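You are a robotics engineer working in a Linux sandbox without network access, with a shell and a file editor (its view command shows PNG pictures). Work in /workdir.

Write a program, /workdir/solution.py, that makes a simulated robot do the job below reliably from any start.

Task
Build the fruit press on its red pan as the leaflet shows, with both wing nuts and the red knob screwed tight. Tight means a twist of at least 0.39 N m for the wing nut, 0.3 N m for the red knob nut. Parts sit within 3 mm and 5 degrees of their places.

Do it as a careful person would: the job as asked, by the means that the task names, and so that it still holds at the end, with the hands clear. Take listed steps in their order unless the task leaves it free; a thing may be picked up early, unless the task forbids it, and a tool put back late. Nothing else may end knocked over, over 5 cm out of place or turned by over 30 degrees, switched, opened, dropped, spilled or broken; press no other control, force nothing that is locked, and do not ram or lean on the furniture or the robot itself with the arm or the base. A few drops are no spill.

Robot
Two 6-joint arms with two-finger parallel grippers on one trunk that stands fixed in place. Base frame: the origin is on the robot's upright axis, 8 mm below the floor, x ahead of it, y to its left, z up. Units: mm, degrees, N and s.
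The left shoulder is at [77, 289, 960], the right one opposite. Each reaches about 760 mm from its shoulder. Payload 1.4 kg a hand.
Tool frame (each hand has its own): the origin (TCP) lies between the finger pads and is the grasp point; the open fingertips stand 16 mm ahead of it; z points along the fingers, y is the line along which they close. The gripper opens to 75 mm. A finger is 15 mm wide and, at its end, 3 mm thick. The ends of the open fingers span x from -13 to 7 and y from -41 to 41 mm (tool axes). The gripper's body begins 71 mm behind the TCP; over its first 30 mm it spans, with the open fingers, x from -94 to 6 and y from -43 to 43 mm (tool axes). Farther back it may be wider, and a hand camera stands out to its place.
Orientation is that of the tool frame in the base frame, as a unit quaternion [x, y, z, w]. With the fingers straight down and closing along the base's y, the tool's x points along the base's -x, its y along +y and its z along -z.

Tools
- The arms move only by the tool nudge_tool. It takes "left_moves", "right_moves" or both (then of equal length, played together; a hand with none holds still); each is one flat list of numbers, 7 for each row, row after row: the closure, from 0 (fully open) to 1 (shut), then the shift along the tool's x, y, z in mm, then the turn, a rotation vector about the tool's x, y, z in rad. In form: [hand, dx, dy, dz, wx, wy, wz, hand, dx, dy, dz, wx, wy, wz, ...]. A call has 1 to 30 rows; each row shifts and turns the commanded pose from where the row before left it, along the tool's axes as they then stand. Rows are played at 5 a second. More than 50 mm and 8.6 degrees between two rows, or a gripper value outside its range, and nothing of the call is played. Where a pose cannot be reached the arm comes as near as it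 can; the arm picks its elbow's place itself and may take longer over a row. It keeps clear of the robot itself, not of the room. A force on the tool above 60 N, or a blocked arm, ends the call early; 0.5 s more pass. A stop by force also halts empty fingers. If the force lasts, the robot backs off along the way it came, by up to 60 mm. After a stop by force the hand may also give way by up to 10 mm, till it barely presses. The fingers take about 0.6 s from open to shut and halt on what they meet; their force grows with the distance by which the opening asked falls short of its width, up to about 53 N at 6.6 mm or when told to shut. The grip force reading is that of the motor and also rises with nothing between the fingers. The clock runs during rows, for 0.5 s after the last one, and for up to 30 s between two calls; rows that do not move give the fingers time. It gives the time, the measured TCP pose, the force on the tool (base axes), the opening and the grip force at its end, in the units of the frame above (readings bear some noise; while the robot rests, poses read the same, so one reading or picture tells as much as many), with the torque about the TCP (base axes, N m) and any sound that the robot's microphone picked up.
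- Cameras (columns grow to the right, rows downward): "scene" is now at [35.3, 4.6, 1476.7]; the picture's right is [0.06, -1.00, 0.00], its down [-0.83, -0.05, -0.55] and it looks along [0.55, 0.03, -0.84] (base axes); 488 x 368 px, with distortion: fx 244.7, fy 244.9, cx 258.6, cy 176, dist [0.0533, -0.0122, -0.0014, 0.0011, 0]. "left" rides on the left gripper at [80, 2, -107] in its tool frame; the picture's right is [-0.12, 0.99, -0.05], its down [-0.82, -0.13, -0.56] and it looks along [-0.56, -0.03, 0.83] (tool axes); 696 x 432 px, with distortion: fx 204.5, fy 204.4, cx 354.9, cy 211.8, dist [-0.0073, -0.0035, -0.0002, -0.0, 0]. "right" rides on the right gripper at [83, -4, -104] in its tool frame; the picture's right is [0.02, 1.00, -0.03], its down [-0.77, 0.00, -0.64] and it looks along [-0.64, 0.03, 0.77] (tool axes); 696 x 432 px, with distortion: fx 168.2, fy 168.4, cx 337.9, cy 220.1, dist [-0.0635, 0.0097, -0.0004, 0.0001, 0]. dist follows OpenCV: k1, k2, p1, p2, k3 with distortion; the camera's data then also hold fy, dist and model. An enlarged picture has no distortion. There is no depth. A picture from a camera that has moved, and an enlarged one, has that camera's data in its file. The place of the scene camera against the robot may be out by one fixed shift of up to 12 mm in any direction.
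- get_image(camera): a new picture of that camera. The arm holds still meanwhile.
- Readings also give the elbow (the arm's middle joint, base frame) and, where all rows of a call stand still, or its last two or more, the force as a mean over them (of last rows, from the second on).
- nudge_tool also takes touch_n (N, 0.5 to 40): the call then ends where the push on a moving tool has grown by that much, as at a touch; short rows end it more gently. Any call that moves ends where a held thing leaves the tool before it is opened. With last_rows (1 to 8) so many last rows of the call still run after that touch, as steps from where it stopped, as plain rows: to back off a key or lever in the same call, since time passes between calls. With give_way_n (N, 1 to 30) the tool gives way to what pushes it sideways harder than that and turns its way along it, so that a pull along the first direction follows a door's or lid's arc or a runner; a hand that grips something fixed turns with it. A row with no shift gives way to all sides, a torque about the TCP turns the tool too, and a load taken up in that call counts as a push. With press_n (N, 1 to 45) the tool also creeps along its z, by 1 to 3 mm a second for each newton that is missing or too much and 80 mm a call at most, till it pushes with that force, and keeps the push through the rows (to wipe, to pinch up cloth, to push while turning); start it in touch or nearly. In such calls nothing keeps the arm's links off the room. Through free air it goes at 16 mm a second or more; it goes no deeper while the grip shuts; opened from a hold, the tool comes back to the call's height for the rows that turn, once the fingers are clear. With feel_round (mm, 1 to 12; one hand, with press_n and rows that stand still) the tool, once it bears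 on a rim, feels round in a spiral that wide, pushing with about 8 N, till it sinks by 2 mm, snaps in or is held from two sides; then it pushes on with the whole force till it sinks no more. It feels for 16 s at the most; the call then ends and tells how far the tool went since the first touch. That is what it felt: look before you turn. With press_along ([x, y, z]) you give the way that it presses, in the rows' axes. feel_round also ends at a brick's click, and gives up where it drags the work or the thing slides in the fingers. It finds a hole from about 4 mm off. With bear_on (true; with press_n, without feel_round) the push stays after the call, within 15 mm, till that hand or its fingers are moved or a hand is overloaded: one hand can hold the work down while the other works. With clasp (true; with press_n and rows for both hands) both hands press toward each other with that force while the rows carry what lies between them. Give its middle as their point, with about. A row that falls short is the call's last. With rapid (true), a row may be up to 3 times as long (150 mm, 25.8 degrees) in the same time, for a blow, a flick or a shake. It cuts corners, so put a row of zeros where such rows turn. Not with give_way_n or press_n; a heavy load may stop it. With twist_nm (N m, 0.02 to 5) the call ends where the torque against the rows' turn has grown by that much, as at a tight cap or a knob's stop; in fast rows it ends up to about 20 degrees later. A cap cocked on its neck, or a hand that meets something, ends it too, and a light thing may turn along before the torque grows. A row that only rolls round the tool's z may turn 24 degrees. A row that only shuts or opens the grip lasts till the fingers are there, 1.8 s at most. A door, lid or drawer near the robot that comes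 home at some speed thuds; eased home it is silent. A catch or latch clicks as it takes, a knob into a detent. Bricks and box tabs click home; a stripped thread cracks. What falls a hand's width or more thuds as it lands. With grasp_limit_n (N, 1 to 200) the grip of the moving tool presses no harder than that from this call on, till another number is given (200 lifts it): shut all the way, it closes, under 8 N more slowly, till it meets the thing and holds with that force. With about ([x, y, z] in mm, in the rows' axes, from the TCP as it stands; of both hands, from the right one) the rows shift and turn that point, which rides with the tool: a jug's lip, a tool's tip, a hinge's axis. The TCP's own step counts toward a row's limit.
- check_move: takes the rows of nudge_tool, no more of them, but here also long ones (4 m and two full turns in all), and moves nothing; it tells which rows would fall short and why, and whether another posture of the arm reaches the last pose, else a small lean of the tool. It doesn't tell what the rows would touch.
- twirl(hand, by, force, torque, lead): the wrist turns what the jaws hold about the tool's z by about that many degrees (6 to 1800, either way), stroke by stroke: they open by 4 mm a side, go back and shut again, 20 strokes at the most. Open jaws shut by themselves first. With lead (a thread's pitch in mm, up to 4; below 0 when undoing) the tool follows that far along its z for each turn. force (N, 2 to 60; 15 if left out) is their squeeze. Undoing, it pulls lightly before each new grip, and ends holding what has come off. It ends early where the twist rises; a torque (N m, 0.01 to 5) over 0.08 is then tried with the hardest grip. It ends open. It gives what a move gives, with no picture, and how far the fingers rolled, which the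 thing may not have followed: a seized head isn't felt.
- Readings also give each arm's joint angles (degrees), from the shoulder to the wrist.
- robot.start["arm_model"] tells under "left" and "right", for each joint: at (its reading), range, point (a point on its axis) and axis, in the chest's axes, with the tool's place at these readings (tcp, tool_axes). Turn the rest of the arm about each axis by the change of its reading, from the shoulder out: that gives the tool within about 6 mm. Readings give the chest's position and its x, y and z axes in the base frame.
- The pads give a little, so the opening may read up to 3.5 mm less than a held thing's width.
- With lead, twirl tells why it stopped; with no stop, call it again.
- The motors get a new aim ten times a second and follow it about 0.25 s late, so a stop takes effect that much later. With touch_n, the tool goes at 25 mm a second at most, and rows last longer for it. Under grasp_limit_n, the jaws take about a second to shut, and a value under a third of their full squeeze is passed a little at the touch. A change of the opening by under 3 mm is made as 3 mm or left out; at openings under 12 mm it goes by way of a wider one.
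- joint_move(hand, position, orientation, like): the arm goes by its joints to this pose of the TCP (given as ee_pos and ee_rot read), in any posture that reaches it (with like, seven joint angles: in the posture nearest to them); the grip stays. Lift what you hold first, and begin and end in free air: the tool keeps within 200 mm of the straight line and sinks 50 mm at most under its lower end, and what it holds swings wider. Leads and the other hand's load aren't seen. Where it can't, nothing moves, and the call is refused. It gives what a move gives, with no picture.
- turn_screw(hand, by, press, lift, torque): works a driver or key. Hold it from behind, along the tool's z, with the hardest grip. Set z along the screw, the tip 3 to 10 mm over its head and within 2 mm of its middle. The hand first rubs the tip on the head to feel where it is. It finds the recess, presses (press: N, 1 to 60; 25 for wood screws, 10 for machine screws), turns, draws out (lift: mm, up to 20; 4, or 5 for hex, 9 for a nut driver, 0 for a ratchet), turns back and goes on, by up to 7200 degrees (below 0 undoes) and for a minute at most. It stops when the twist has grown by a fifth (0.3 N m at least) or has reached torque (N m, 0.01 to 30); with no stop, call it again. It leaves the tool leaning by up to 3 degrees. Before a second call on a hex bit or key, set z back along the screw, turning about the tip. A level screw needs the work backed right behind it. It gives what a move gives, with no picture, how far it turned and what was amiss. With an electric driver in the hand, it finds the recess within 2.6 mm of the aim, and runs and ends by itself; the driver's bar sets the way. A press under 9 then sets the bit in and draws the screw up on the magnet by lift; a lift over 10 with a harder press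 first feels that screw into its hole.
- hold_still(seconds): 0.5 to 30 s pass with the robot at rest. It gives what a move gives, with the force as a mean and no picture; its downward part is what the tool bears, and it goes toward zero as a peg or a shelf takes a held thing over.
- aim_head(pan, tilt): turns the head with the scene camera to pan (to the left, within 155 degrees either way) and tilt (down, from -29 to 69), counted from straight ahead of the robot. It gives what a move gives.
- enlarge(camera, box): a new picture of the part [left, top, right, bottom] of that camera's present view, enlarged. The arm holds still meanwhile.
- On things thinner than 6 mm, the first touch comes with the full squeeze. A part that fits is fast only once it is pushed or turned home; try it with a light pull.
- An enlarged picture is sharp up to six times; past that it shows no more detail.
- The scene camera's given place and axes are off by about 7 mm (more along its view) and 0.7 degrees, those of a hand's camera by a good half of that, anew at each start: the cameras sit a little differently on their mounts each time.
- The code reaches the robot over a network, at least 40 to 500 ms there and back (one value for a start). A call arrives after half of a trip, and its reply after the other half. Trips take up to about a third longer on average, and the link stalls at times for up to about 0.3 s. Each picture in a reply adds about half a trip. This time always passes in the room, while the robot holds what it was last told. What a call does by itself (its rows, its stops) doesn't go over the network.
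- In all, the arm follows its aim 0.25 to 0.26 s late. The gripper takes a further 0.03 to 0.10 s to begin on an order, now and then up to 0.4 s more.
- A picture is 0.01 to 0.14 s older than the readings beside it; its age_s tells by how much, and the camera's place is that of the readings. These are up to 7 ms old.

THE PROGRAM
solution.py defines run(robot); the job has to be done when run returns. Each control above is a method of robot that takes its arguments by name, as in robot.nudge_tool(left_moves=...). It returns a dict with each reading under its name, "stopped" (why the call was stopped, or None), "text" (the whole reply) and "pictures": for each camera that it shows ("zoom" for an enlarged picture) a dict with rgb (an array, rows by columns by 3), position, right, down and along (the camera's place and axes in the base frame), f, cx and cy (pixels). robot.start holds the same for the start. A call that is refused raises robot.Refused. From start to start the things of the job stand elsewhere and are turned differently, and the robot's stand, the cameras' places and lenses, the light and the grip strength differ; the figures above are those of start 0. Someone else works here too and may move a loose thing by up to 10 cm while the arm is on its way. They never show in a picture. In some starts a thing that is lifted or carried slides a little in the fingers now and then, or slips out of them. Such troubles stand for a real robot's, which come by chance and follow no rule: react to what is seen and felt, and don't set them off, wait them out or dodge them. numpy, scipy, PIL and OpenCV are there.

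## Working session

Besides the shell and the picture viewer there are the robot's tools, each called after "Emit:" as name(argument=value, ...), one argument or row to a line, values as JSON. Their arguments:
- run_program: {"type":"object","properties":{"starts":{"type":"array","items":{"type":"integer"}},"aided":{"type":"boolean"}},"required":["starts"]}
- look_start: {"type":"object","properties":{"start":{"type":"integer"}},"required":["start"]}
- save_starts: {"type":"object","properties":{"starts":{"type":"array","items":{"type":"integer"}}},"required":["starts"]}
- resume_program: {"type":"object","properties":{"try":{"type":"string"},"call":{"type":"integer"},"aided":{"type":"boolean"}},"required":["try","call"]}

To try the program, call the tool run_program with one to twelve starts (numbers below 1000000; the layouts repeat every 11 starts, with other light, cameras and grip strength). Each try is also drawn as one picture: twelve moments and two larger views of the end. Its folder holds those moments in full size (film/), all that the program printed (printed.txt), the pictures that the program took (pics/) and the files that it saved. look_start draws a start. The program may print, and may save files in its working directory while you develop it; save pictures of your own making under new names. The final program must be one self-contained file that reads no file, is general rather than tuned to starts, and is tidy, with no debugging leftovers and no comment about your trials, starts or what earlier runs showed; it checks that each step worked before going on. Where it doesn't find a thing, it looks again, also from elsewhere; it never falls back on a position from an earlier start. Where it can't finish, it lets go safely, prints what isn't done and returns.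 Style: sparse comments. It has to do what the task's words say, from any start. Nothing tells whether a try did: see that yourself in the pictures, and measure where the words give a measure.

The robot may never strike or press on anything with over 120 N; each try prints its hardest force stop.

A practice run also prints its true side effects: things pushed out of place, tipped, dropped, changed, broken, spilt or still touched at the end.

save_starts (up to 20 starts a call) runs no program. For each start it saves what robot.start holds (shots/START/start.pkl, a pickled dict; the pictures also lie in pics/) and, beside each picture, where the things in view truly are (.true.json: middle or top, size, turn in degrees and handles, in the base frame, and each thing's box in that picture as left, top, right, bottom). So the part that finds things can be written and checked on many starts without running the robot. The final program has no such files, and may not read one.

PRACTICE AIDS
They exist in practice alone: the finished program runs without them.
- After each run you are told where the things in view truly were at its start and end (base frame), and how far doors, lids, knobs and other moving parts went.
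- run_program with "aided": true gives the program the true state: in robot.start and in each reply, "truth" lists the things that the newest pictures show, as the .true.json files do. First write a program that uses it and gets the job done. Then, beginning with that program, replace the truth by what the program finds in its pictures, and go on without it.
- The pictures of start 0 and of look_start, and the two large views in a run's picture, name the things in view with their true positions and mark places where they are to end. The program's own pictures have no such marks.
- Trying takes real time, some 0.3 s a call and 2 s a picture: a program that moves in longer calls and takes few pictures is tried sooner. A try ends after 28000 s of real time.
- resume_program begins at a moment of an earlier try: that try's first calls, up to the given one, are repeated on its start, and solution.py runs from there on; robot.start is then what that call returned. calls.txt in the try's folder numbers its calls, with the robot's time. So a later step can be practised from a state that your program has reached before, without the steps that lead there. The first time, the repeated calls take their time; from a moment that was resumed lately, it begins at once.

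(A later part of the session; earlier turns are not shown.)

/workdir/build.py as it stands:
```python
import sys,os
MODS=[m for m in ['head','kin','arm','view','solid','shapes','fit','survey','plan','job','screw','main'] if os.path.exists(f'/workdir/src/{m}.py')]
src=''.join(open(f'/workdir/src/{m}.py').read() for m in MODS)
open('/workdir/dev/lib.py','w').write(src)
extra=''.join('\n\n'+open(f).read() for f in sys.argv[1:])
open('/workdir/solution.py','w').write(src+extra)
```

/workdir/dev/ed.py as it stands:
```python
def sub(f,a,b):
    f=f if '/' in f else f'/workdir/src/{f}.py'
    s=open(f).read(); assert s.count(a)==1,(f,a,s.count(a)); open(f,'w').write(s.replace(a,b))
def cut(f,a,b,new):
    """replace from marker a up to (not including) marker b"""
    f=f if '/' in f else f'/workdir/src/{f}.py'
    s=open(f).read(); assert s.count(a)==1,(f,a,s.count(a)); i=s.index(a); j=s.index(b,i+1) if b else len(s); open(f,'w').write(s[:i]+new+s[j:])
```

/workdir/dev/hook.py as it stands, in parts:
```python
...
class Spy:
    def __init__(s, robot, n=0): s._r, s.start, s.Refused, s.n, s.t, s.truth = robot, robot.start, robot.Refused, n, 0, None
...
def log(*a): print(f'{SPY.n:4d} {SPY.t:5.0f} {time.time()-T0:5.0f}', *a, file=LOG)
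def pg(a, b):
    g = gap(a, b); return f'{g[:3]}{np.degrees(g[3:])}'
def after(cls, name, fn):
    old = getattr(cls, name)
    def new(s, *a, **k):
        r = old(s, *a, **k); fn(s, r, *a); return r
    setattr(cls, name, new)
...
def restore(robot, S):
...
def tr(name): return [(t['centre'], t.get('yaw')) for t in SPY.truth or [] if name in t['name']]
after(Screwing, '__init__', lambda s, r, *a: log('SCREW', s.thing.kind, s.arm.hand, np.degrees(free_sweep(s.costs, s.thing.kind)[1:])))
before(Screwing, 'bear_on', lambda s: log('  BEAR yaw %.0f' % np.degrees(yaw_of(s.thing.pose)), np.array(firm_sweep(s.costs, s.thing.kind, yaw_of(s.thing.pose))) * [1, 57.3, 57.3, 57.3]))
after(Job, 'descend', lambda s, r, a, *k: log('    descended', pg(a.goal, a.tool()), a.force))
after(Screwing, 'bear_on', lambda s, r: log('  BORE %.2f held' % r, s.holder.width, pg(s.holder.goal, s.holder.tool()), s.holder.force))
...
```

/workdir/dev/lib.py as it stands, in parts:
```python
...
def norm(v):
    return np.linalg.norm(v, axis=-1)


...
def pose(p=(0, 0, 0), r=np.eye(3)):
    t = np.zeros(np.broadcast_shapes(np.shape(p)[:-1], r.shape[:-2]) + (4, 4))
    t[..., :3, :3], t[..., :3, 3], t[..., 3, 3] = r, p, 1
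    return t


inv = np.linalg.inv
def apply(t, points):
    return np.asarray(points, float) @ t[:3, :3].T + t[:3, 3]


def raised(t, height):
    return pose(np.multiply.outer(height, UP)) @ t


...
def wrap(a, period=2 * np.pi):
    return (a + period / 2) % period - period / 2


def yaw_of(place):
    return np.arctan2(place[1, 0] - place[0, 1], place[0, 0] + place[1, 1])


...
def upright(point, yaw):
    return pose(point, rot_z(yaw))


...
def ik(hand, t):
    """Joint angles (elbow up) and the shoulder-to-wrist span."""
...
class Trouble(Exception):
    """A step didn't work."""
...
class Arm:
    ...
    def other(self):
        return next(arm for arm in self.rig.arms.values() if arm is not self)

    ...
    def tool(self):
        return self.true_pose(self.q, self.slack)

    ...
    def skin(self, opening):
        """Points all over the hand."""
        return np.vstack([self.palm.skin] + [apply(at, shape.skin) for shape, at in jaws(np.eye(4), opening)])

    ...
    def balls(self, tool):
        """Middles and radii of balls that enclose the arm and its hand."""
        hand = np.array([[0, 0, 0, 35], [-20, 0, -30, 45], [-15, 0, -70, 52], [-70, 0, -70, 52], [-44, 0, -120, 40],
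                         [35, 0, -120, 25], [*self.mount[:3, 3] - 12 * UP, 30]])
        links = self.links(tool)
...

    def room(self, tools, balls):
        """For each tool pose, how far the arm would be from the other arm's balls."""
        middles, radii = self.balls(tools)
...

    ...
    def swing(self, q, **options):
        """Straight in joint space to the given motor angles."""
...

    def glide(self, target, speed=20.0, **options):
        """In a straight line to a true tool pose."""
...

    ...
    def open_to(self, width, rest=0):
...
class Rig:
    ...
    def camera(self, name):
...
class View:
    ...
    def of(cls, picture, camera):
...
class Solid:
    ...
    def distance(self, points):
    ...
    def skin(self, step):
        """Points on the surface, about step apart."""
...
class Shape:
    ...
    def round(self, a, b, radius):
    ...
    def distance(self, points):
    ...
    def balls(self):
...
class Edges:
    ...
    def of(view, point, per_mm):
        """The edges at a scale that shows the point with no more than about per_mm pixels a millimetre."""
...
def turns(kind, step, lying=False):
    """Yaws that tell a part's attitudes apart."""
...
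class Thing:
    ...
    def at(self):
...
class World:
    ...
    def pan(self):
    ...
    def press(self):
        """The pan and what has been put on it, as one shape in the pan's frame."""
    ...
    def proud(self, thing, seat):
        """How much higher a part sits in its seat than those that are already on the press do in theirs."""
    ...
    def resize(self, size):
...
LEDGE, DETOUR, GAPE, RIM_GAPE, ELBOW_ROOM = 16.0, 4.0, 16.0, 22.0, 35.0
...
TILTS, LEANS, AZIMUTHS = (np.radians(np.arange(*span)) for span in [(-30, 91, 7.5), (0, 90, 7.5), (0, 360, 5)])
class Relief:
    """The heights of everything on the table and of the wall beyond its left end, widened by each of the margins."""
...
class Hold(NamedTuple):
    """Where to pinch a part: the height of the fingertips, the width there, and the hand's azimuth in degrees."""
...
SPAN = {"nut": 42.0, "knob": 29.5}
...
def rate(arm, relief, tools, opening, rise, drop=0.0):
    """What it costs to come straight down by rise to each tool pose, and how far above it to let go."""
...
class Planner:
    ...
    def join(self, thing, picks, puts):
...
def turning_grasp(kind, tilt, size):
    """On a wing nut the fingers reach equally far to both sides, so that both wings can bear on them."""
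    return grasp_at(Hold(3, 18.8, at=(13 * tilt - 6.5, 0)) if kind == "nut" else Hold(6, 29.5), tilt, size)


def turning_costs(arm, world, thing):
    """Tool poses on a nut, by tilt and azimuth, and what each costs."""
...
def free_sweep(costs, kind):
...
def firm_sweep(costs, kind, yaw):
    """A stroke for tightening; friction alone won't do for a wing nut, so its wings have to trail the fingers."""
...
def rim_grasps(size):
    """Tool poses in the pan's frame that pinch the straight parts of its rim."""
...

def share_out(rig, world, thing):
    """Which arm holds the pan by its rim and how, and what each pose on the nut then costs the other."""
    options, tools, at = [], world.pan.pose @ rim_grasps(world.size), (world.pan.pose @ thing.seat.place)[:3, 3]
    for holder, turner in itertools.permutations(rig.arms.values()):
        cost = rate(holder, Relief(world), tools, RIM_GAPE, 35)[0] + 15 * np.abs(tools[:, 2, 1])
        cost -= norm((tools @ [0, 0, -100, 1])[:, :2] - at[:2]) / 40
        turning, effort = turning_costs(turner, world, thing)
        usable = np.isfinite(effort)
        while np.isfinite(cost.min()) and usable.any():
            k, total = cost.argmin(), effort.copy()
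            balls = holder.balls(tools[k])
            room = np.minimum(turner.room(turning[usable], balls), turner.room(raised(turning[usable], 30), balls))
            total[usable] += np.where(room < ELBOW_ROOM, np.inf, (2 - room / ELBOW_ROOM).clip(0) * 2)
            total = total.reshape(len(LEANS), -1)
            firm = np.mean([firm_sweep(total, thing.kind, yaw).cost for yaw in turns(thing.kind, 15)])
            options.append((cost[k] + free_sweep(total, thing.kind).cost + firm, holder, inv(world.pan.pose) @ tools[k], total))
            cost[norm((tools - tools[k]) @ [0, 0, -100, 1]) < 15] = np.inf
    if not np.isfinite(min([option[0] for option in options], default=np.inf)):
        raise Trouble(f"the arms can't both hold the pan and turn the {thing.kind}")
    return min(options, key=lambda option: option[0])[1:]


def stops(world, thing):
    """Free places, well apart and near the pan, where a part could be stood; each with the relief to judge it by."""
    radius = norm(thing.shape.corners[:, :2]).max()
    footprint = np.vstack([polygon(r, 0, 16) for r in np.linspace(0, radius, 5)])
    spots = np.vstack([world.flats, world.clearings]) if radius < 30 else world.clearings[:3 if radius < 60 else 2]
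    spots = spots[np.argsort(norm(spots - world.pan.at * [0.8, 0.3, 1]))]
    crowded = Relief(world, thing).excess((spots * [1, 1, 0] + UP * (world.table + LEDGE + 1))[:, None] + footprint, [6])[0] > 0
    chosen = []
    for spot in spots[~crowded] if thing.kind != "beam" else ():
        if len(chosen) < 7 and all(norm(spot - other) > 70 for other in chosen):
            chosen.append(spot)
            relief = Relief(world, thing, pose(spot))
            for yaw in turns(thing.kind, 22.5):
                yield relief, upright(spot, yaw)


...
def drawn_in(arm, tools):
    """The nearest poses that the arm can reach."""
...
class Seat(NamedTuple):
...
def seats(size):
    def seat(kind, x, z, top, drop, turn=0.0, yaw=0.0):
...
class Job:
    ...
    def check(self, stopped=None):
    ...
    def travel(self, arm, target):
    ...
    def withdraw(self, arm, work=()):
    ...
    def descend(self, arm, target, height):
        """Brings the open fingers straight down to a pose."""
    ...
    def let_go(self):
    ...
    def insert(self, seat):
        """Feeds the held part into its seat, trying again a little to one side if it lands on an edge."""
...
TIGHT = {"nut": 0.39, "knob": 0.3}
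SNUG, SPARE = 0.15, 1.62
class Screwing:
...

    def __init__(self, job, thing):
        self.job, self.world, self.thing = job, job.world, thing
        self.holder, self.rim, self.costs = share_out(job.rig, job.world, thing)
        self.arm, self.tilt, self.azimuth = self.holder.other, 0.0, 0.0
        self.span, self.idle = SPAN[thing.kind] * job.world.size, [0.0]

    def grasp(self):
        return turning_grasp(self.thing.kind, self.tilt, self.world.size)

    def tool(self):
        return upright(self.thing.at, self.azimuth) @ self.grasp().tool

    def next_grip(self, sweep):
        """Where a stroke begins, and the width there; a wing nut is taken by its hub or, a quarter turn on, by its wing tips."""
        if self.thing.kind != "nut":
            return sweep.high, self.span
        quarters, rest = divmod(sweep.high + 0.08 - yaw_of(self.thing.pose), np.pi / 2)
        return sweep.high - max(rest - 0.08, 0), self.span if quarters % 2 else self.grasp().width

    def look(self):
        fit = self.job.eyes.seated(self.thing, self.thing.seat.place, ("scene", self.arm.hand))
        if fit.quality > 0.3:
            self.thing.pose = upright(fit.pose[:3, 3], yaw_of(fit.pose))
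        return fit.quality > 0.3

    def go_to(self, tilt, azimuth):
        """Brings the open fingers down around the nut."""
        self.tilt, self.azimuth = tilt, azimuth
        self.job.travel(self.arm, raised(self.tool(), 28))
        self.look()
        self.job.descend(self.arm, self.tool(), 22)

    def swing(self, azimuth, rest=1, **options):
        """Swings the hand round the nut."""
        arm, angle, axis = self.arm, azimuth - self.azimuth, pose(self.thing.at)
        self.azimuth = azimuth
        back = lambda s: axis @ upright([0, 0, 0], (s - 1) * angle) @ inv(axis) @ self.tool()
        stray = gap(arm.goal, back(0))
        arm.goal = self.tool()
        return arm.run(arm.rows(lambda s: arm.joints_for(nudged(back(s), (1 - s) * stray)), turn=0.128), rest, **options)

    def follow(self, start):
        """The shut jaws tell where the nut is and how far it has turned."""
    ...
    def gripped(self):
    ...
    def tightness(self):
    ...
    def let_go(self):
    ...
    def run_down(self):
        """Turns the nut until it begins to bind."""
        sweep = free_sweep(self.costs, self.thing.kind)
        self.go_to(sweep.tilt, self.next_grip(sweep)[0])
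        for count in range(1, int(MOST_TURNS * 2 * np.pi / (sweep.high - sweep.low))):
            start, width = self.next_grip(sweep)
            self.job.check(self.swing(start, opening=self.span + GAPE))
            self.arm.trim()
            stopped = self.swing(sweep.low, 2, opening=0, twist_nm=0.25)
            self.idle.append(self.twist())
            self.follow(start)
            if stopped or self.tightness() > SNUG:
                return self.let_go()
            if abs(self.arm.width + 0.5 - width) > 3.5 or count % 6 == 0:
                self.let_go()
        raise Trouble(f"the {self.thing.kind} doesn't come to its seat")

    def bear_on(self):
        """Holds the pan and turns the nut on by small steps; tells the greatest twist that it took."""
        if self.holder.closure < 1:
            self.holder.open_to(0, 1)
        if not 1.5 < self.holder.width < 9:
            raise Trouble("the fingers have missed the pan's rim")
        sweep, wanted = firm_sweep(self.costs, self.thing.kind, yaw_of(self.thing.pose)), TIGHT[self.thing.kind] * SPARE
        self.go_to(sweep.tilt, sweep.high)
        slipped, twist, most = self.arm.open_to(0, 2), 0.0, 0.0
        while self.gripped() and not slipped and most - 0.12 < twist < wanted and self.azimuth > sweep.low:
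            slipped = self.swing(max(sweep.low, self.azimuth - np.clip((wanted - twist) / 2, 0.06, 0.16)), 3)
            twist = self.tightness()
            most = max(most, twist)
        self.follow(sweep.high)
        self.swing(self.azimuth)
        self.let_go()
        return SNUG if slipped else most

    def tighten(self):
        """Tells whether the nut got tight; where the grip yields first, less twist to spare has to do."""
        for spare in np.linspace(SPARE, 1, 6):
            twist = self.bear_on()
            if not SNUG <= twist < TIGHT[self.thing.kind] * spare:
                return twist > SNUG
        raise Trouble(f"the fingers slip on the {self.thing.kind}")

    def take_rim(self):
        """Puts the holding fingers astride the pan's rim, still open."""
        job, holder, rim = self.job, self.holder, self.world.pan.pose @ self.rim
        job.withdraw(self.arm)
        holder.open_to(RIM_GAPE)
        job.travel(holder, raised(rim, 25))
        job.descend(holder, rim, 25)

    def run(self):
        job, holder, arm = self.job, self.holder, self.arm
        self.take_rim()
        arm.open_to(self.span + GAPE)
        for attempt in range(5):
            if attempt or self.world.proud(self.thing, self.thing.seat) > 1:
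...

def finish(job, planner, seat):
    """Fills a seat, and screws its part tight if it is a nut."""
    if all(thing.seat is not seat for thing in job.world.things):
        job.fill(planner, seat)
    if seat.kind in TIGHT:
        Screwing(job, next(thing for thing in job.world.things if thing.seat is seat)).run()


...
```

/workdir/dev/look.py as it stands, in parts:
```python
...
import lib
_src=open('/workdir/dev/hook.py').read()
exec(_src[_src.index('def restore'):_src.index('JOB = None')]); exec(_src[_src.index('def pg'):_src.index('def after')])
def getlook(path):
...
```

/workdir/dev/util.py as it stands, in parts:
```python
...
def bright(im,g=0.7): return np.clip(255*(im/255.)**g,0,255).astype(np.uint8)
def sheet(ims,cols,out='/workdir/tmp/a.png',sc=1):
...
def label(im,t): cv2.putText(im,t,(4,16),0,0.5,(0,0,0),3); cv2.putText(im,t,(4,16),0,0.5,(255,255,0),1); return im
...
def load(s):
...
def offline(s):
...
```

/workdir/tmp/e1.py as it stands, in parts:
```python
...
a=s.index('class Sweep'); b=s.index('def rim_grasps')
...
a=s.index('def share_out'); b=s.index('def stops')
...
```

```bash
cd /workdir && ls runs/036_start25/pics | grep png | wc -l; sed -n '794,801p' runs/036_start25/calls.txt; grep -c "enlarge\|get_image" <(head -800 runs/036_start25/calls.txt); ls runs/036_start25/pics | grep png | sed -n '375,400p' | tr '\n' ' '; python3 - <<'E'
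import sys; sys.path.insert(0,'dev')
from look import *
job=restore(None,pickle.load(open('runs/036_start25/state800.pkl','rb'))); w=job.world; a=job.rig.arms['right']; h=a.other
print(np.degrees(a.q),np.degrees(a.wish),np.degrees(a.bias)); print(pg(a.goal,a.tool()), a.tool()[:3,3],h.tool()[:3,3],w.pan.at, a.force)
for name,T,op in (('goal',a.goal,60.6),('now',a.tool(),60.6)):
    P=apply(T,a.skin(op))
    for t in w.things:
        d=t.shape.distance(apply(inv(t.pose),P)); k=d.argmin()
        if d.min()<12: print(name,t.kind,d.min().round(1),a.skin(op)[k])
    print(name,'room',a.room(T[None],h.balls(h.tool())))
E
```

```text
381
794 1829.1 s nudge_tool
795 1830.6 s nudge_tool
796 1834.4 s nudge_tool
797 1837.6 s nudge_tool
798 1839.5 s nudge_tool
799 1840.0 s enlarge
800 1840.6 s enlarge
801 1842.6 s nudge_tool
272
977_zoom.png 983_zoom.png 984_zoom.png 985_zoom.png 994_zoom.png 995_zoom.png 996_zoom.png [ 45.   53.4  77.4 -31.2  55.3   9.8] [ 44.3  53.5  77.6 -31.6  48.6  12.6] [-1.3  2.1 -1.5 -2.4 -0.3  0.6]
[-2.  21.  -3.8][2.7 0.4 5.6] [585.5  36.6 919.8] [602.7 251.7 760.5] [552.8 141.6 747.9] [-15.8  -7.    3.9]
goal beam 6.1 [ 5.5 30.3  5.2]
goal room [114.2]
now pan 8.6 [ 5.5 30.3 -2.7]
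now beam 8.0 [ 5.5 34.1  9.3]
now nut 0.7 [ 5.5 30.3 -2.7]
now room [117.1]
```

```bash
cd /workdir && ls runs/036_start25/pics | grep png | awk -F_ '$1>=785 && $1<=802' | tr '\n' ' '; python3 - <<'E'
import sys,glob; sys.path.insert(0,'dev')
from util import *
ims=[]
for n in (788,789,799,800,893,894):
    p=glob.glob(f'runs/036_start25/pics/{n}_*.png')
    if p:
        im=cv2.imread(p[0])[...,::-1]; k=560/max(im.shape); ims.append(label(bright(cv2.resize(im,None,fx=k,fy=k)),str(n)))
sheet(ims,2)
E
```

```text
791_zoom.png 792_zoom.png 798_zoom.png 799_zoom.png 802_zoom.png 
```

View /workdir/tmp/a.png

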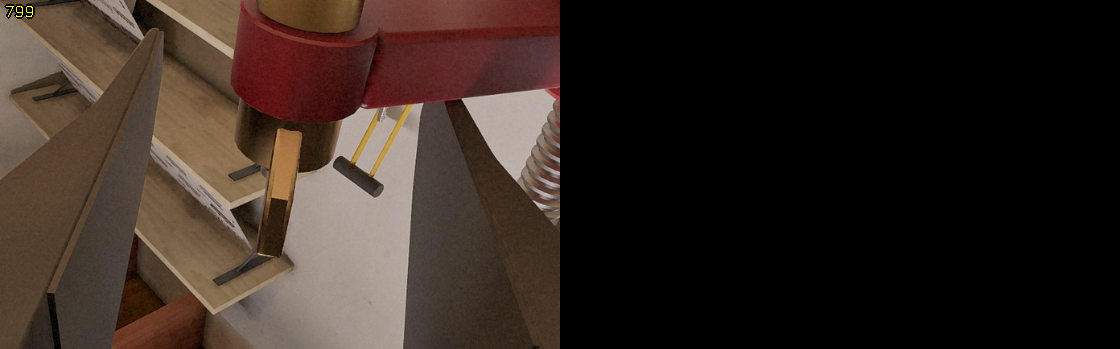

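```bash
cd /workdir && python3 - <<'E'
import sys,glob,json; sys.path.insert(0,'dev')
from look import *
ims=[]
job=restore(None,pickle.load(open('runs/036_start25/state800.pkl','rb')))
print(job.rig.arms['right'].mount[:3,3])
for n in (791,798,892,893):
    p=glob.glob(f'runs/036_start25/pics/{n}_*.png')
    if p:
        im=cv2.imread(p[0])[...,::-1]; k=700/max(im.shape); ims.append(label(bright(cv2.resize(im,None,fx=k,fy=k)),str(n)))
sheet(ims,2)
E
ls runs/036_start25/pics | grep png | awk -F_ '$1>=875 && $1<=900' | tr '\n' ' '
```

```text
[  80.8  -14.4 -103.9]
875_zoom.png 876_zoom.png 877_zoom.png 878_zoom.png 879_zoom.png 880_zoom.png 890_zoom.png 891_zoom.png 
```

View /workdir/tmp/a.png

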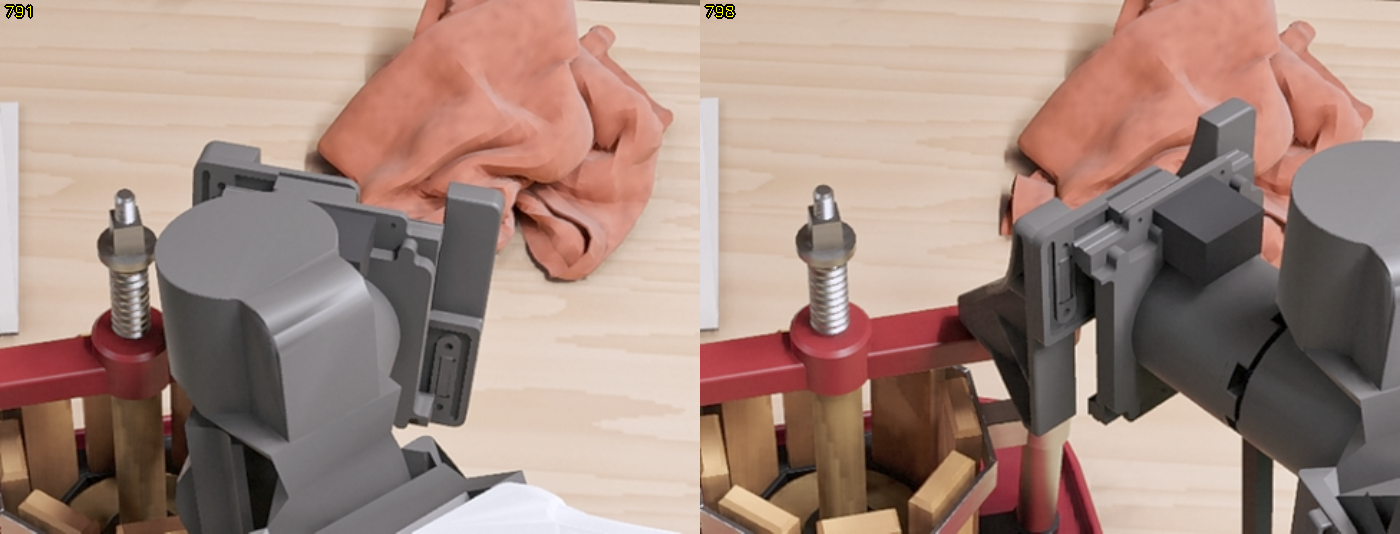

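```bash
cd /workdir && python3 - <<'E'
import sys,glob,json; sys.path.insert(0,'dev')
from look import *
job=restore(None,pickle.load(open('runs/036_start25/state800.pkl','rb')))
print(job.rig.camera('right')[:3,3])
for p in sorted(glob.glob('runs/036_start25/pics/*.json'),key=lambda p:int(p.split('/')[-1].split('_')[0])):
    d=json.load(open(p)); 
    pos=d.get('position') or d.get('pos')
    if pos is None: print(d); break
    if norm(np.array(pos)-job.rig.camera('right')[:3,3])<25: print(p.split('/')[-1],pos,end='; ')
print(d)
E
```

```text
[471.8  39.2 851.9]
184_zoom.json [450.2, 38.6, 858.5]; 194_zoom.json [454.5, 35.2, 867.8]; 356_zoom.json [457.6, 42.4, 845.8]; 368_zoom.json [460.9, 45.2, 841.3]; 860_zoom.json [478.1, 57.5, 857.6]; 927_zoom.json [476.8, 48.5, 869.0]; {'position': [302.8, -361.8, 1047.6], 'right': [-0.9304, 0.344, -0.1268], 'down': [-0.1382, -0.0089, 0.9904], 'along': [0.3395, 0.9389, 0.0558], 'f': 645.4, 'cx': 412.5, 'cy': 524.3, 'age_s': 0.022}
```

```bash
cd /workdir && grep -c "enlarge\|get_image" runs/036_start25/calls.txt; wc -l runs/036_start25/calls.txt; awk '{print $4}' runs/036_start25/calls.txt | sort | uniq -c; ls runs/036_start25/pics | grep png | sort -n | tail -3;  ls runs/036_start25/pics | grep png | sort -n | head -5; sed -n '1,12p' runs/036_start25/calls.txt | tr '\n' ';'; sed -n '780,800p' runs/036_start25/calls.txt | tr '\n' ';'; cat runs/036_start25/pics/79[29]_zoom.json
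```

```text
378
1192 runs/036_start25/calls.txt
    356 enlarge
     22 get_image
    814 nudge_tool
1258_zoom.png
1259_zoom.png
1260_zoom.png
000_left.png
000_right.png
000_scene.png
005_left.png
008_left.png
1 3.8 s nudge_tool;2 7.6 s nudge_tool;3 12.3 s nudge_tool;4 12.9 s get_image;5 17.1 s nudge_tool;6 17.6 s get_image;7 21.7 s nudge_tool;8 22.2 s get_image;9 25.0 s nudge_tool;10 25.4 s get_image;11 29.2 s nudge_tool;12 29.7 s get_image;780 1801.6 s nudge_tool;781 1803.8 s nudge_tool;782 1805.8 s nudge_tool;783 1807.2 s nudge_tool;784 1809.1 s nudge_tool;785 1809.6 s enlarge;786 1810.2 s enlarge;787 1816.3 s nudge_tool;788 1816.8 s enlarge;789 1817.5 s enlarge;790 1821.6 s nudge_tool;791 1823.8 s nudge_tool;792 1825.7 s nudge_tool;793 1827.7 s nudge_tool;794 1829.1 s nudge_tool;795 1830.6 s nudge_tool;796 1834.4 s nudge_tool;797 1837.6 s nudge_tool;798 1839.5 s nudge_tool;799 1840.0 s enlarge;800 1840.6 s enlarge;{"position": [482.2, 65.9, 856.0], "right": [0.0806, 0.993, -0.086], "down": [-0.5766, 0.1169, 0.8086], "along": [0.8131, -0.0156, 0.582], "f": 764.3, "cx": 327.5, "cy": 213.1, "age_s": 0.027}{"position": [526.5, -26.1, 852.6], "right": [-0.7397, 0.6592, -0.1355], "down": [-0.4832, -0.38, 0.7888], "along": [0.4684, 0.649, 0.5995], "f": 781.8, "cx": 366.6, "cy": 198.2, "age_s": 0.046}
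```

```bash
cd /workdir && cat > dev/pic.py <<'E'
import sys,glob,os; sys.path.insert(0,'/workdir/dev')
from util import *
def pics(run):
    calls=[int(l.split()[0]) for l in open(f'/workdir/runs/{run}/calls.txt') if 'enlarge' in l or 'get_image' in l]
    files=sorted(glob.glob(f'/workdir/runs/{run}/pics/*.png'),key=lambda p:int(p.split('/')[-1].split('_')[0]))[3:]
    return dict(zip(calls,files))
if __name__=='__main__':
    P=pics(sys.argv[1]); ims=[]
    for n in sys.argv[2:]:
        im=cv2.imread(P[int(n)])[...,::-1]; k=int(os.environ.get('SZ',600))/max(im.shape); ims.append(label(bright(cv2.resize(im,None,fx=k,fy=k)),n))
    sheet(ims,int(os.environ.get('COLS',2)))
E
python3 dev/pic.py 036_start25 799 800 893 894
```

```text
(no output)
```

View /workdir/tmp/a.png

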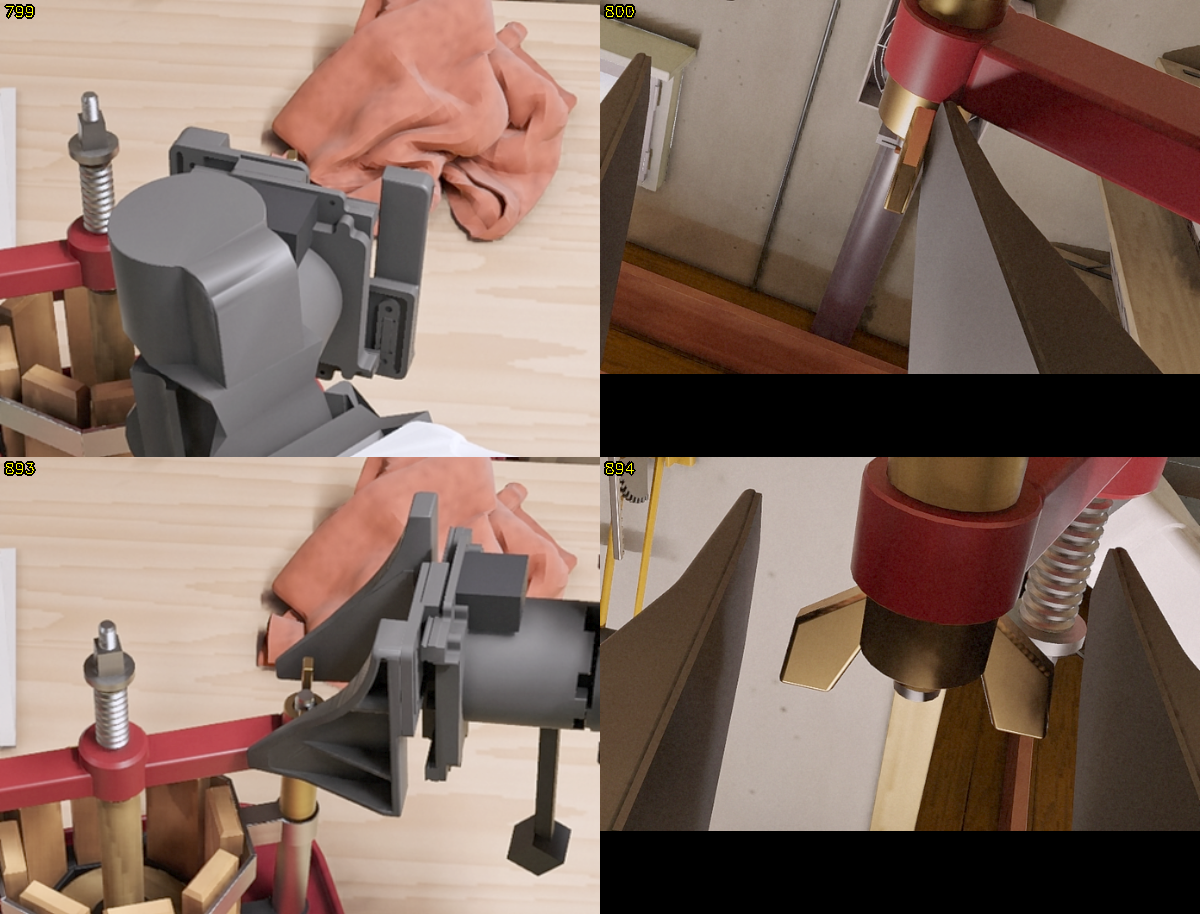

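```bash
cd /workdir && python3 - <<'E'
import re,glob,numpy as np
np.set_printoptions(precision=2,suppress=True,linewidth=200)
num=r'-?\d+\.?\d*'
for run in sorted(glob.glob('runs/03[46]*')):
    ses=None; S=[]
    for l in open(run+'/log.txt'):
        if 'SCREW' in l: ses=[l.split('SCREW')[1].strip(),[]]; S.append(ses)
        elif ' swing ' in l and ses:
            v=[float(x) for x in re.findall(num,l.split('swing')[1])]
            ses[1].append(v[:13])
    for name,V in S:
        V=np.array(V)
        if len(V)<12: continue
        o=V[V[:,12]<5]; c=V[(V[:,12]>30)][:len(o)-2]
        print(run[5:],name.ljust(32),'open tw %.2f sd %.2f max %.2f'%(o[:,10].mean(),o[:,10].std(),np.abs(o[:,10]).max()),'Fsd',o[:,7:10].std(0),'dz %.1f %.1f'%(o[:,3].mean(),o[:,3].max()),'| shut tw %.2f sd %.2f'%(c[:,10].mean(),c[:,10].std()),'dz %.1f %.1f'%(c[:,3].mean(),c[:,3].max()))
E
awk '$1>=676 && $1<=736' runs/036_start25/log.txt | grep "swing" | grep "G 0" | cut -c1-4,17-110 | sed 's/  */ /g' | head -12
```

```text
034_start12 nut right [ 15. -80. 100.]       open tw -0.00 sd 0.02 max 0.04 Fsd [0.89 0.52 0.62] dz 0.2 1.4 | shut tw 0.04 sd 0.02 dz 1.3 2.9
034_start13 nut right [ 22.5 -30.   60. ]    open tw -0.01 sd 0.02 max 0.04 Fsd [1.7  0.49 0.35] dz 0.2 1.6 | shut tw 0.05 sd 0.02 dz 1.0 3.0
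034_start13 nut left [ 30. -85.   5.]        open tw -0.00 sd 0.02 max 0.04 Fsd [0.96 0.66 0.71] dz -0.4 0.4 | shut tw 0.03 sd 0.03 dz 0.3 2.4
 689 swing 20 [ 0.4 0.5 -0.3][-0.2 -0.2 0.2] [-0.5 -1. 0.4] tw -0.00 w 60.9 G 0.1 H [ 0.6 
 691 swing 85 [ 0.2 -0.8 0.7][-0.2 0.2 -0.1] [0.3 0.4 0.9] tw -0.00 w 60.6 G 0.1 H [ 0.6 -0.
 693 swing 85 [ 0.4 -1. 1. ][ 0. -0.2 0.2] [-0.9 0.4 0.7] tw 0.00 w 61.2 G 0.0 H [ 0.6 -
 695 swing 85 [-0.2 -0.4 0. ][-0.2 0.4 -0.2] [-1.2 -0.3 -0.6] tw 0.01 w 60.6 G 0.1 H [ 0.6 -
 697 swing 85 [0.8 0.2 0.6][-0.1 -0.3 -0.2] [-2.1 -0.8 0.3] tw 0.03 w 61.5 G 0.1 H [ 0.6 -0.2
 699 swing 85 [-0.8 -0.2 0.3][ 0.3 -0.1 -0.2] [-2. -1.3 -0.3] tw 0.03 w 60.6 G 0.1 H [ 0.6 -
 704 swing -0 [ 2.8 -0.6 5.9][ 0.3 -0.3 -0.2] [ 0.1 1.1 -1. ] tw 0.01 w 60.9 G 0.1 H [ 0.6 -
 706 swing 85 [-1.1 0.9 -2.8][-0.4 0.5 0.2] [-0.5 -0.3 0.3] tw -0.01 w 60.6 G 0.0 H [ 0.6 
 708 swing 85 [-0.6 0.4 -0.7][-0.1 -0.4 -0. ] [ 1.9 1.1 -0.9] tw 0.00 w 60.6 G 0.1 H [ 0.6 -
 710 swing 85 [ 1.4 -0.1 0.4][ 0.1 -0.4 0. ] [-1.4 -0.8 -0.6] tw -0.00 w 61.2 G 0.0 H [ 0.6 
 712 swing 85 [-0.3 -0.2 0.4][ 0.1 -0.1 0.1] [-1.6 -0.3 0.4] tw 0.01 w 60.9 G 0.0 H [ 0.6 -
 714 swing 85 [-0.5 0.1 -0.6][-0.1 -0.2 -0. ] [ 0. 1.1 -0.1] tw -0.01 w 60.6 G 0.0 H [ 0.6 <stdin>:15: RuntimeWarning: Mean of empty slice.
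numpy/_core/_methods.py:144: RuntimeWarning: invalid value encountered in scalar divide
  ret = ret.dtype.type(ret / rcount)
numpy/_core/_methods.py:222: RuntimeWarning: Degrees of freedom <= 0 for slice
  ret = _var(a, axis=axis, dtype=dtype, out=out, ddof=ddof,
numpy/_core/_methods.py:180: RuntimeWarning: invalid value encountered in divide
  arrmean = um.true_divide(arrmean, div, out=arrmean,
numpy/_core/_methods.py:214: RuntimeWarning: invalid value encountered in scalar divide
  ret = ret.dtype.type(ret / rcount)
Traceback (most recent call last):
  File "<stdin>", line 15, in <module>
ValueError: zero-size array to reduction operation maximum which has no identity
```

```bash
cd /workdir && python3 - <<'E'
import sys,glob,json; sys.path.insert(0,'dev')
from look import *
np.set_printoptions(precision=2)
for n in (830,842,845,855,883,894):
    D,job,views,t,fit=getlook(f'runs/036_start25/look{n}_seat.pkl'); a=job.rig.arms['right']; w=job.world
    print(n,'q',np.degrees(a.q).round(1),'lag',np.degrees(a.wish-a.q).round(1),'bias',np.degrees(a.bias).round(1),'cmd',np.degrees(ik('right',a.aim)[0]-a.q).round(1),a.force,a.torque)
    v=[v for v in views if v.name=='right'][0]; T=v.pose@inv(a.mount)
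    print('     tool by eye',pg(T,a.tool()),'low', (apply(T,a.skin(60))[a.skin(60)[:,2]>0][:,2].min()-apply(w.pan.pose,t.seat.place[:3,3])[2]).round(1))
E
```

```text
830 q [ 19.3  72.9  31.8   5.7 -74.8 -20.6] lag [ 1.2 -4.   5.7  1.1  1.4 -1. ] bias [-1.3  2.1 -1.5 -2.4 -0.3  0.6] cmd [ 0.  -1.7  4.3 -1.4  0.8 -0.2] [-1.7 -1.4  0.5] [0.05 0.06 0.01]
     tool by eye [-3.83 -0.13 -0.75][0.14 0.54 0.12] low 26.2
842 q [ 22.9  56.   73.9 -31.  -52.2  -6.3] lag [-0.2  0.3 -1.4  1.7 -0.5 -0.1] bias [-0.  -0.8  2.  -2.   0.8  0.6] cmd [-0.  -0.8  0.8 -0.5  0.5  0.7] [ 0.8  1.1 -0.6] [-0.02 -0.06 -0.01]
     tool by eye [-1.45  0.47 -0.6 ][-0.23  0.31 -0.04] low 1.0
845 q [ 20.1  69.5  36.3   7.3 -73.9 -21.6] lag [ 0.  -0.9  1.5 -0.2  0.2 -0.5] bias [-0.  -0.8  2.  -2.   0.8  0.6] cmd [-0.2 -1.4  3.6 -2.2  0.7 -0.2] [-3.2 -0.1 -0.2] [0.01 0.04 0.  ]
     tool by eye [-3.94 -0.8  -1.34][ 0.1  -0.16 -0.1 ] low 29.4
855 q [ 22.5  55.6  74.8 -32.8 -52.4  -5.4] lag [-0.2  0.4 -1.6  3.1 -0.5 -1.1] bias [-0.1 -0.9  2.3 -2.8  0.7  1.4] cmd [-0.1 -0.8  0.9  0.1  0.5  0.5] [1.5 0.5 0.5] [ 0.03 -0.06  0.02]
     tool by eye [-1.82  1.14 -0.61][-0.28  0.3   0.23] low 3.8
883 q [ 20.   68.6  38.1   7.1 -73.9 -22.6] lag [ 0.1 -0.1  0.2 -0.3  0.1  0.5] bias [-0.1 -0.1  0.1 -0.1  0.4 -0. ] cmd [-0.2  0.   0.4 -0.3  0.2  0.1] [-0.4 -0.7  0.7] [-0.02  0.03 -0.01]
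     tool by eye [-3.75 -0.61 -1.67][ 0.11 -0.04 -0.27] low 27.4
894 q [ 21.1  61.8  61.3 -19.3 -63.9 -11.4] lag [-0.2 -0.3 -0.1  0.8 -0.2 -0.5] bias [-0.  -0.6  0.4 -0.2  0.5  0.7] cmd [-0.  -0.7  0.2  0.4  0.5  0.5] [-0.3 -0.1 -0.1] [-0.01 -0.02  0.03]
     tool by eye [-1.25 -0.5  -0.62][-0.21  0.19  0.28] low -1.7
```

```bash
cd /workdir && cat > tmp/d5.py <<'E'
import sys,time,glob; sys.path.insert(0,'dev')
from look import *
def spans(ok):
    az=np.degrees(wrap(AZIMUTHS)); o=np.argsort(az); az=az[o]; ok=ok[o]; out=[]
    for k,g in itertools.groupby(zip(az,ok),key=lambda x:x[1]):
        g=list(g)
        if k: out.append('%.0f..%.0f'%(g[0][0],g[-1][0]))
    return ','.join(out)
for L in range(11):
    rig,w=offline(L); S=seats(w.size); row=[]
    for g,group in enumerate(S[:8]):
        for seat,t in zip(group,w.of(group[0].kind)): t.seat=seat; t.pose=w.pan.pose@seat.place
    for t in w.of('nut'):
        s=f'{t.at[:2].round(0)}'
        for a in rig.arms.values():
            c=turning_costs(a,w,t)[1].reshape(len(LEANS),-1).min(0)
            h=rate(a.other,Relief(w),w.pan.pose@rim_grasps(w.size),RIM_GAPE,35)[0]
            s+=f' {a.hand[0]}:{spans(np.isfinite(c))}(h{np.isfinite(h).sum()})'
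        row.append(s.ljust(78))
    print(L,'|'.join(row),flush=True)
E
python3 tmp/d5.py
```

```text
0 [561.  -7.] l:-80..-80,-70..-70,-60..-55,-45..30(h39) r:-35..95(h50)          |[581. 169.] l:-85..35,45..45(h39) r:0..25(h50)                                
1 [ 379. -245.] l:-80..-75,-60..-60,-40..5(h65) r:-105..115(h56)                |[398. -63.] l:-120..25(h65) r:-75..150(h56)                                   
2 [ 520. -187.] l:-20..5(h50) r:-60..90(h56)                                    |[478. -13.] l:-110..35(h50) r:-40..105(h56)                                   
3 [589.  55.] l:-75..40(h29) r:-15..95(h53)                                     |[521. 232.] l:-85..70(h29) r:10..60(h53)                                      
4 [ 453. -149.] l:-80..15(h78) r:-90..120,130..135(h60)                         |[450.  30.] l:-105..40(h78) r:-30..110(h60)                                   
5 [ 518. -252.] l:-25..-15(h34) r:-70..80(h46)                                  |[485. -69.] l:-110..25(h34) r:-45..100(h46)                                   
6 [ 452. -176.] l:-85..-80,-60..-40,-20..15(h47) r:-95..125(h73)                |[399.   4.] l:-115..35(h47) r:-40..120,150..155(h73)                          
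7 [572.  32.] l:-80..40(h36) r:-20..95(h64)                                     |[528. 206.] l:-85..65(h36) r:0..50(h64)                                       
8 [591.  32.] l:-70..40(h37) r:-30..95(h42)                                     |[570. 216.] l:-80..60(h37) r:15..40(h42)                                      
9 [496.  66.] l:-100..45(h41) r:-25..105(h62)                                   |[487. 242.] l:-110..105(h41) r:10..35(h62)                                    
10 [553.  45.] l:-80..40(h39) r:-30..95(h50)                                     |[568. 222.] l:-80..60(h39) r:20..30(h50)                                      
```

```bash
cd /workdir && python3 - <<'E'
import sys; sys.path.insert(0,'dev')
from ed import *
sub('plan','Hold(3, 18.8, at=(13 * tilt - 6.5, 0))','Hold(4.7, 18.8, at=(13 * tilt - 6.5, 0))')
cut('plan','def share_out(','def stops(','''class Share(NamedTuple):
    """An arm's hold on the pan's rim, and what each pose on a nut then costs the other arm."""
    cost: float
    holder: Arm
    rim: np.ndarray
    costs: np.ndarray


def share_out(holder, world, thing):
    """The best way for this arm to hold the pan while the other turns the nut, if there is one."""
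    shares, tools, at = [], world.pan.pose @ rim_grasps(world.size), (world.pan.pose @ thing.seat.place)[:3, 3]
    cost = rate(holder, Relief(world), tools, RIM_GAPE, 35)[0] + 15 * np.abs(tools[:, 2, 1])
    cost -= norm((tools @ [0, 0, -100, 1])[:, :2] - at[:2]) / 40
    turning, effort = turning_costs(holder.other, world, thing)
    usable = np.isfinite(effort)
    while np.isfinite(cost.min()) and usable.any():
        k, total = cost.argmin(), effort.copy()
        room = np.minimum(*[holder.other.room(raised(turning[usable], rise), holder.balls(tools[k])) for rise in (0, 30)])
        total[usable] += np.where(room < ELBOW_ROOM, np.inf, (2 - room / ELBOW_ROOM).clip(0) * 2)
        total = total.reshape(len(LEANS), -1)
        firm = np.mean([firm_sweep(total, thing.kind, yaw).cost for yaw in turns(thing.kind, 15)])
        free = min(free_sweep(total, thing.kind).cost, 500)
        shares.append(Share(cost[k] + free + firm, holder, inv(world.pan.pose) @ tools[k], total))
        cost[norm((tools - tools[k]) @ [0, 0, -100, 1]) < 15] = np.inf
    return min((share for share in shares if np.isfinite(share.cost)), key=lambda share: share.cost, default=None)


''')
cut('screw','    def __init__(self, job, thing):','    def next_grip(','''    def __init__(self, job, thing):
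        self.job, self.world, self.thing = job, job.world, thing
        self.shares = [share for arm in job.rig.arms.values() if (share := share_out(arm, job.world, thing))]
        self.arm = self.holder = None
        self.tilt = self.azimuth = 0.0
        self.span, self.idle = SPAN[thing.kind] * job.world.size, [0.0]

    def grasp(self):
        return turning_grasp(self.thing.kind, self.tilt, self.world.size)

    def tool(self):
        height = (self.world.pan.pose @ self.thing.seat.place)[2, 3]
        return upright([*self.thing.at[:2], height], self.azimuth) @ self.grasp().tool

    def leave(self):
        """Takes both hands off the press."""
        job, arm, holder = self.job, self.arm, self.holder
        job.check(arm.glide(drawn_in(arm, raised(arm.goal, [35]))[0], 10))
        job.withdraw(arm)
        job.check(holder.glide(raised(holder.goal, 25), 10, opening=RIM_GAPE))
        job.withdraw(holder)

    def prepare(self, plan):
        """Plans a stroke for the hand that can do it best, and puts the other hand astride the pan's rim, still open."""
        options = [(plan(share.costs), share) for share in self.shares]
        options = [(sweep, share) for sweep, share in options if np.isfinite(sweep.cost)]
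        if not options:
            raise Trouble(f"the arms can't both hold the pan and turn the {self.thing.kind}")
        sweep, share = min(options, key=lambda o: o[0].cost + min(o[1].cost, 50) / 4 + 10 * (o[1].holder is not self.holder))
        if share.holder is not self.holder:
            if self.holder:
                self.leave()
            self.holder, self.arm, rim = share.holder, share.holder.other, self.world.pan.pose @ share.rim
            self.job.withdraw(self.arm)
            self.holder.open_to(RIM_GAPE)
            self.job.travel(self.holder, raised(rim, 25))
            self.job.descend(self.holder, rim, 25)
            self.arm.open_to(self.span + GAPE)
        return sweep

''')
sub('screw','sweep = free_sweep(self.costs, self.thing.kind)','sweep = self.prepare(lambda costs: free_sweep(costs, self.thing.kind))')
sub('screw','self.job.check(self.swing(start, opening=self.span + GAPE))','self.job.check(self.swing(start, opening=self.span + GAPE, twist_nm=0.35))')
cut('screw','    def bear_on(self):','def finish(','''    def bear_on(self):
        """Holds the pan and turns the nut on by small steps; tells the greatest twist that it surely took."""
        kind, wanted = self.thing.kind, TIGHT[self.thing.kind] * SPARE
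        sweep = self.prepare(lambda costs: firm_sweep(costs, kind, yaw_of(self.thing.pose)))
        if self.holder.closure < 1:
            self.holder.open_to(0, 1)
        if not 1.5 < self.holder.width < 9:
            raise Trouble("the fingers have missed the pan's rim")
        self.go_to(sweep.tilt, sweep.high)
        slipped, twist, most = self.arm.open_to(0, 2), 0.0, 0.0
        while self.gripped() and not slipped and most - 0.12 < twist < wanted and self.azimuth > sweep.low:
            slipped = self.swing(max(sweep.low, self.azimuth - np.clip((wanted - twist) / 2, 0.06, 0.16)), 3)
            twist = self.tightness() * (self.arm.width > 14)
            most = max(most, twist)
        self.follow(sweep.high)
        self.swing(self.azimuth)
        wedged = self.tightness() > 0.25
        self.let_go()
        return SNUG if slipped or wedged else most

    def tighten(self):
        """Tells whether the nut got tight; where the grip yields first, less twist to spare has to do."""
        most = 0.0
        for spare in np.linspace(SPARE, 1.05, 7):
            most = max(most, self.bear_on())
            if not SNUG <= most < TIGHT[self.thing.kind] * spare:
                return most > SNUG
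        raise Trouble(f"the fingers slip on the {self.thing.kind}")

    def run(self):
        for attempt in range(5):
            if attempt or self.world.proud(self.thing, self.thing.seat) > 1:
                self.run_down()
            if self.tighten() and self.world.proud(self.thing, self.thing.seat) < 3:
                return self.leave()
        raise Trouble(f"the {self.thing.kind} doesn't get tight")


''')
cut('dev/hook.py',"after(Screwing, '__init__'","after(Job, 'descend'","after(Screwing, 'prepare', lambda s, r, p: log('SCREW', s.thing.kind, s.arm.hand, 'yaw %.0f' % np.degrees(yaw_of(s.thing.pose)), np.array(r) * [1, 57.3, 57.3, 57.3], np.array([[x.cost, p(x.costs).cost] for x in s.shares]).ravel()))\n")
E
python3 build.py dev/hook.py tmp/t13.py && cat > tmp/d6.py <<'E'
import sys,time,glob; sys.path.insert(0,'dev')
from look import *
for L in range(11):
    rig,w=offline(L); S=seats(w.size)
    for g,group in enumerate(S):
        for seat,t in zip(group,w.of(group[0].kind)): t.seat=seat; t.pose=w.pan.pose@seat.place
        if g not in (7,9): continue
        for t in w.of(group[0].kind):
            sh=[s for a in rig.arms.values() if (s:=share_out(a,w,t))]
            free=' '.join('%s %.0f/%.0f t%.0f'%(s.holder.other.hand[0],s.cost,(f:=free_sweep(s.costs,t.kind)).cost,np.degrees(f.tilt)) for s in sh)
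            firm=np.array([[firm_sweep(s.costs,t.kind,y).cost for y in turns(t.kind,10)] for s in sh])
            print(L,t.kind,free.ljust(30),' '.join('%.0f'%x for x in firm.min(0)),flush=True)
E
python3 tmp/d6.py; cat tmp/fake.py
```

```text
0 nut r 18/5 t53                     35 38 21 15 12 10 8 7 6 6 6 6 7 8 9 11 18 26
0 nut l 19/6 t53                     8 7 6 6 6 6 7 8 10 12 19 28 36 41 24 16 12 9
0 knob r 18/7 t68 l 22/6 t53          8
1 nut r 9/4 t15                      6 6 6 6 6 5 5 5 5 5 5 5 5 5 6 7 7 6
1 nut l 14/4 t30                     5 5 5 5 5 6 7 9 12 20 27 18 13 10 8 7 6 6
1 knob r 14/4 t38 l 17/7 t60          7
2 nut r 12/4 t22                     14 11 9 7 6 6 5 5 5 5 5 5 6 8 9 13 22 18
2 nut l 14/4 t30                     6 5 5 5 5 6 6 7 9 11 18 26 16 12 10 8 7 6
2 knob r 14/4 t53 l 17/6 t53          7
3 nut r 23/7 t68                     37 48 43 25 17 13 11 9 8 7 7 7 8 9 11 13 19 28
3 nut l 14/4 t22                     7 6 6 5 5 5 5 5 5 5 7 8 10 14 20 14 11 9
3 knob r 17/8 t75 l 16/5 t45          8
4 nut r 9/4 t15                      10 9 8 7 6 5 5 5 5 5 5 5 5 6 7 9 10 11
4 nut l 12/4 t30                     6 5 5 5 5 5 6 7 9 11 17 25 19 14 11 9 7 6
4 knob r 12/4 t45 l 14/6 t60          7
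5 nut r 18/4 t22                     11 9 7 6 5 5 5 5 5 5 5 6 8 9 11 20 19 14
5 nut l 18/5 t45                     6 6 6 6 6 6 7 9 11 17 26 29 19 14 11 9 8 7
5 knob r 19/4 t53 l 19/7 t68          7
6 nut r 9/4 t15                      8 8 7 6 5 5 5 5 5 5 5 5 5 6 7 9 10 9
6 nut l 19/4 t22                     5 5 5 5 5 5 6 7 9 10 17 21 15 11 9 7 6 6
6 knob r 12/4 t38 l 21/5 t53          7
7 nut r 23/6 t68                     36 48 31 21 15 12 10 8 7 6 6 7 7 9 10 12 19 28
7 nut l 12/4 t22                     7 6 6 5 5 5 5 5 5 6 8 10 13 22 20 14 11 9
7 knob r 20/8 t68 l 13/5 t45          8
8 nut r 23/6 t68                     37 48 27 18 14 11 9 8 7 7 7 7 8 9 10 12 20 29
8 nut l 18/5 t38                     8 7 6 6 6 5 5 6 7 9 11 16 24 33 26 17 13 10
8 knob r 22/9 t75 l 17/6 t53          8
9 nut r 17/5 t53                     27 35 27 18 14 11 9 8 7 6 6 6 6 7 8 9 11 18
9 nut l 11/4 t15                     7 6 5 5 5 5 5 5 6 7 9 10 13 14 15 13 10 8
9 knob r 16/7 t68 l 15/5 t30          8
10 nut r 19/6 t60                     34 39 22 16 12 10 9 8 7 6 6 7 7 8 10 11 17 26
10 nut l 17/5 t38                     8 7 6 6 5 5 5 6 7 9 10 15 24 32 25 16 12 10
10 knob r 19/8 t75 l 17/7 t53          8
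import sys; sys.path.insert(0,'/workdir/dev')
import os; os.chdir('/workdir/tmp'); exec(open('/workdir/solution.py').read())
S=pickle.load(open('/workdir/runs/031_start11/state627.pkl','rb'))
class R:
    start=None; Refused=KeyError
SPY=Spy(R); JOB=job=restore(SPY,S); SPY.last={'left_gripper_force':0,'right_gripper_force':0}; N=[0]
def frun(s,joints,rest=1,opening=None,**k):
    for q in joints: s.spared(q)
    s.q=s.wish=joints[-1]
    if opening is not None: s.closure=1-opening/75; s.width=max(opening,5); N[0]+=opening==0
    s.torque=UP*(0.1*max(0,N[0]-3)); s.force=0*UP
Arm.run=frun; Eyes.seated=lambda s,t,*a:Fit(job.world.pan.pose@t.seat.place,1,1,1)
t=[t for t in job.world.of('nut') if t.seat][0]
Screwing(job,t).run(); probe(job,t,True)Traceback (most recent call last):
  File "<stdin>", line 75, in <module>
  File "/workdir/dev/ed.py", line 7, in cut
    s=open(f).read(); assert s.count(a)==1,(f,a,s.count(a)); i=s.index(a); j=s.index(b,i+1) if b else len(s); open(f,'w').write(s[:i]+new+s[j:])
                                                                             ~~~~~~~^^^^^^^
ValueError: substring not found
```

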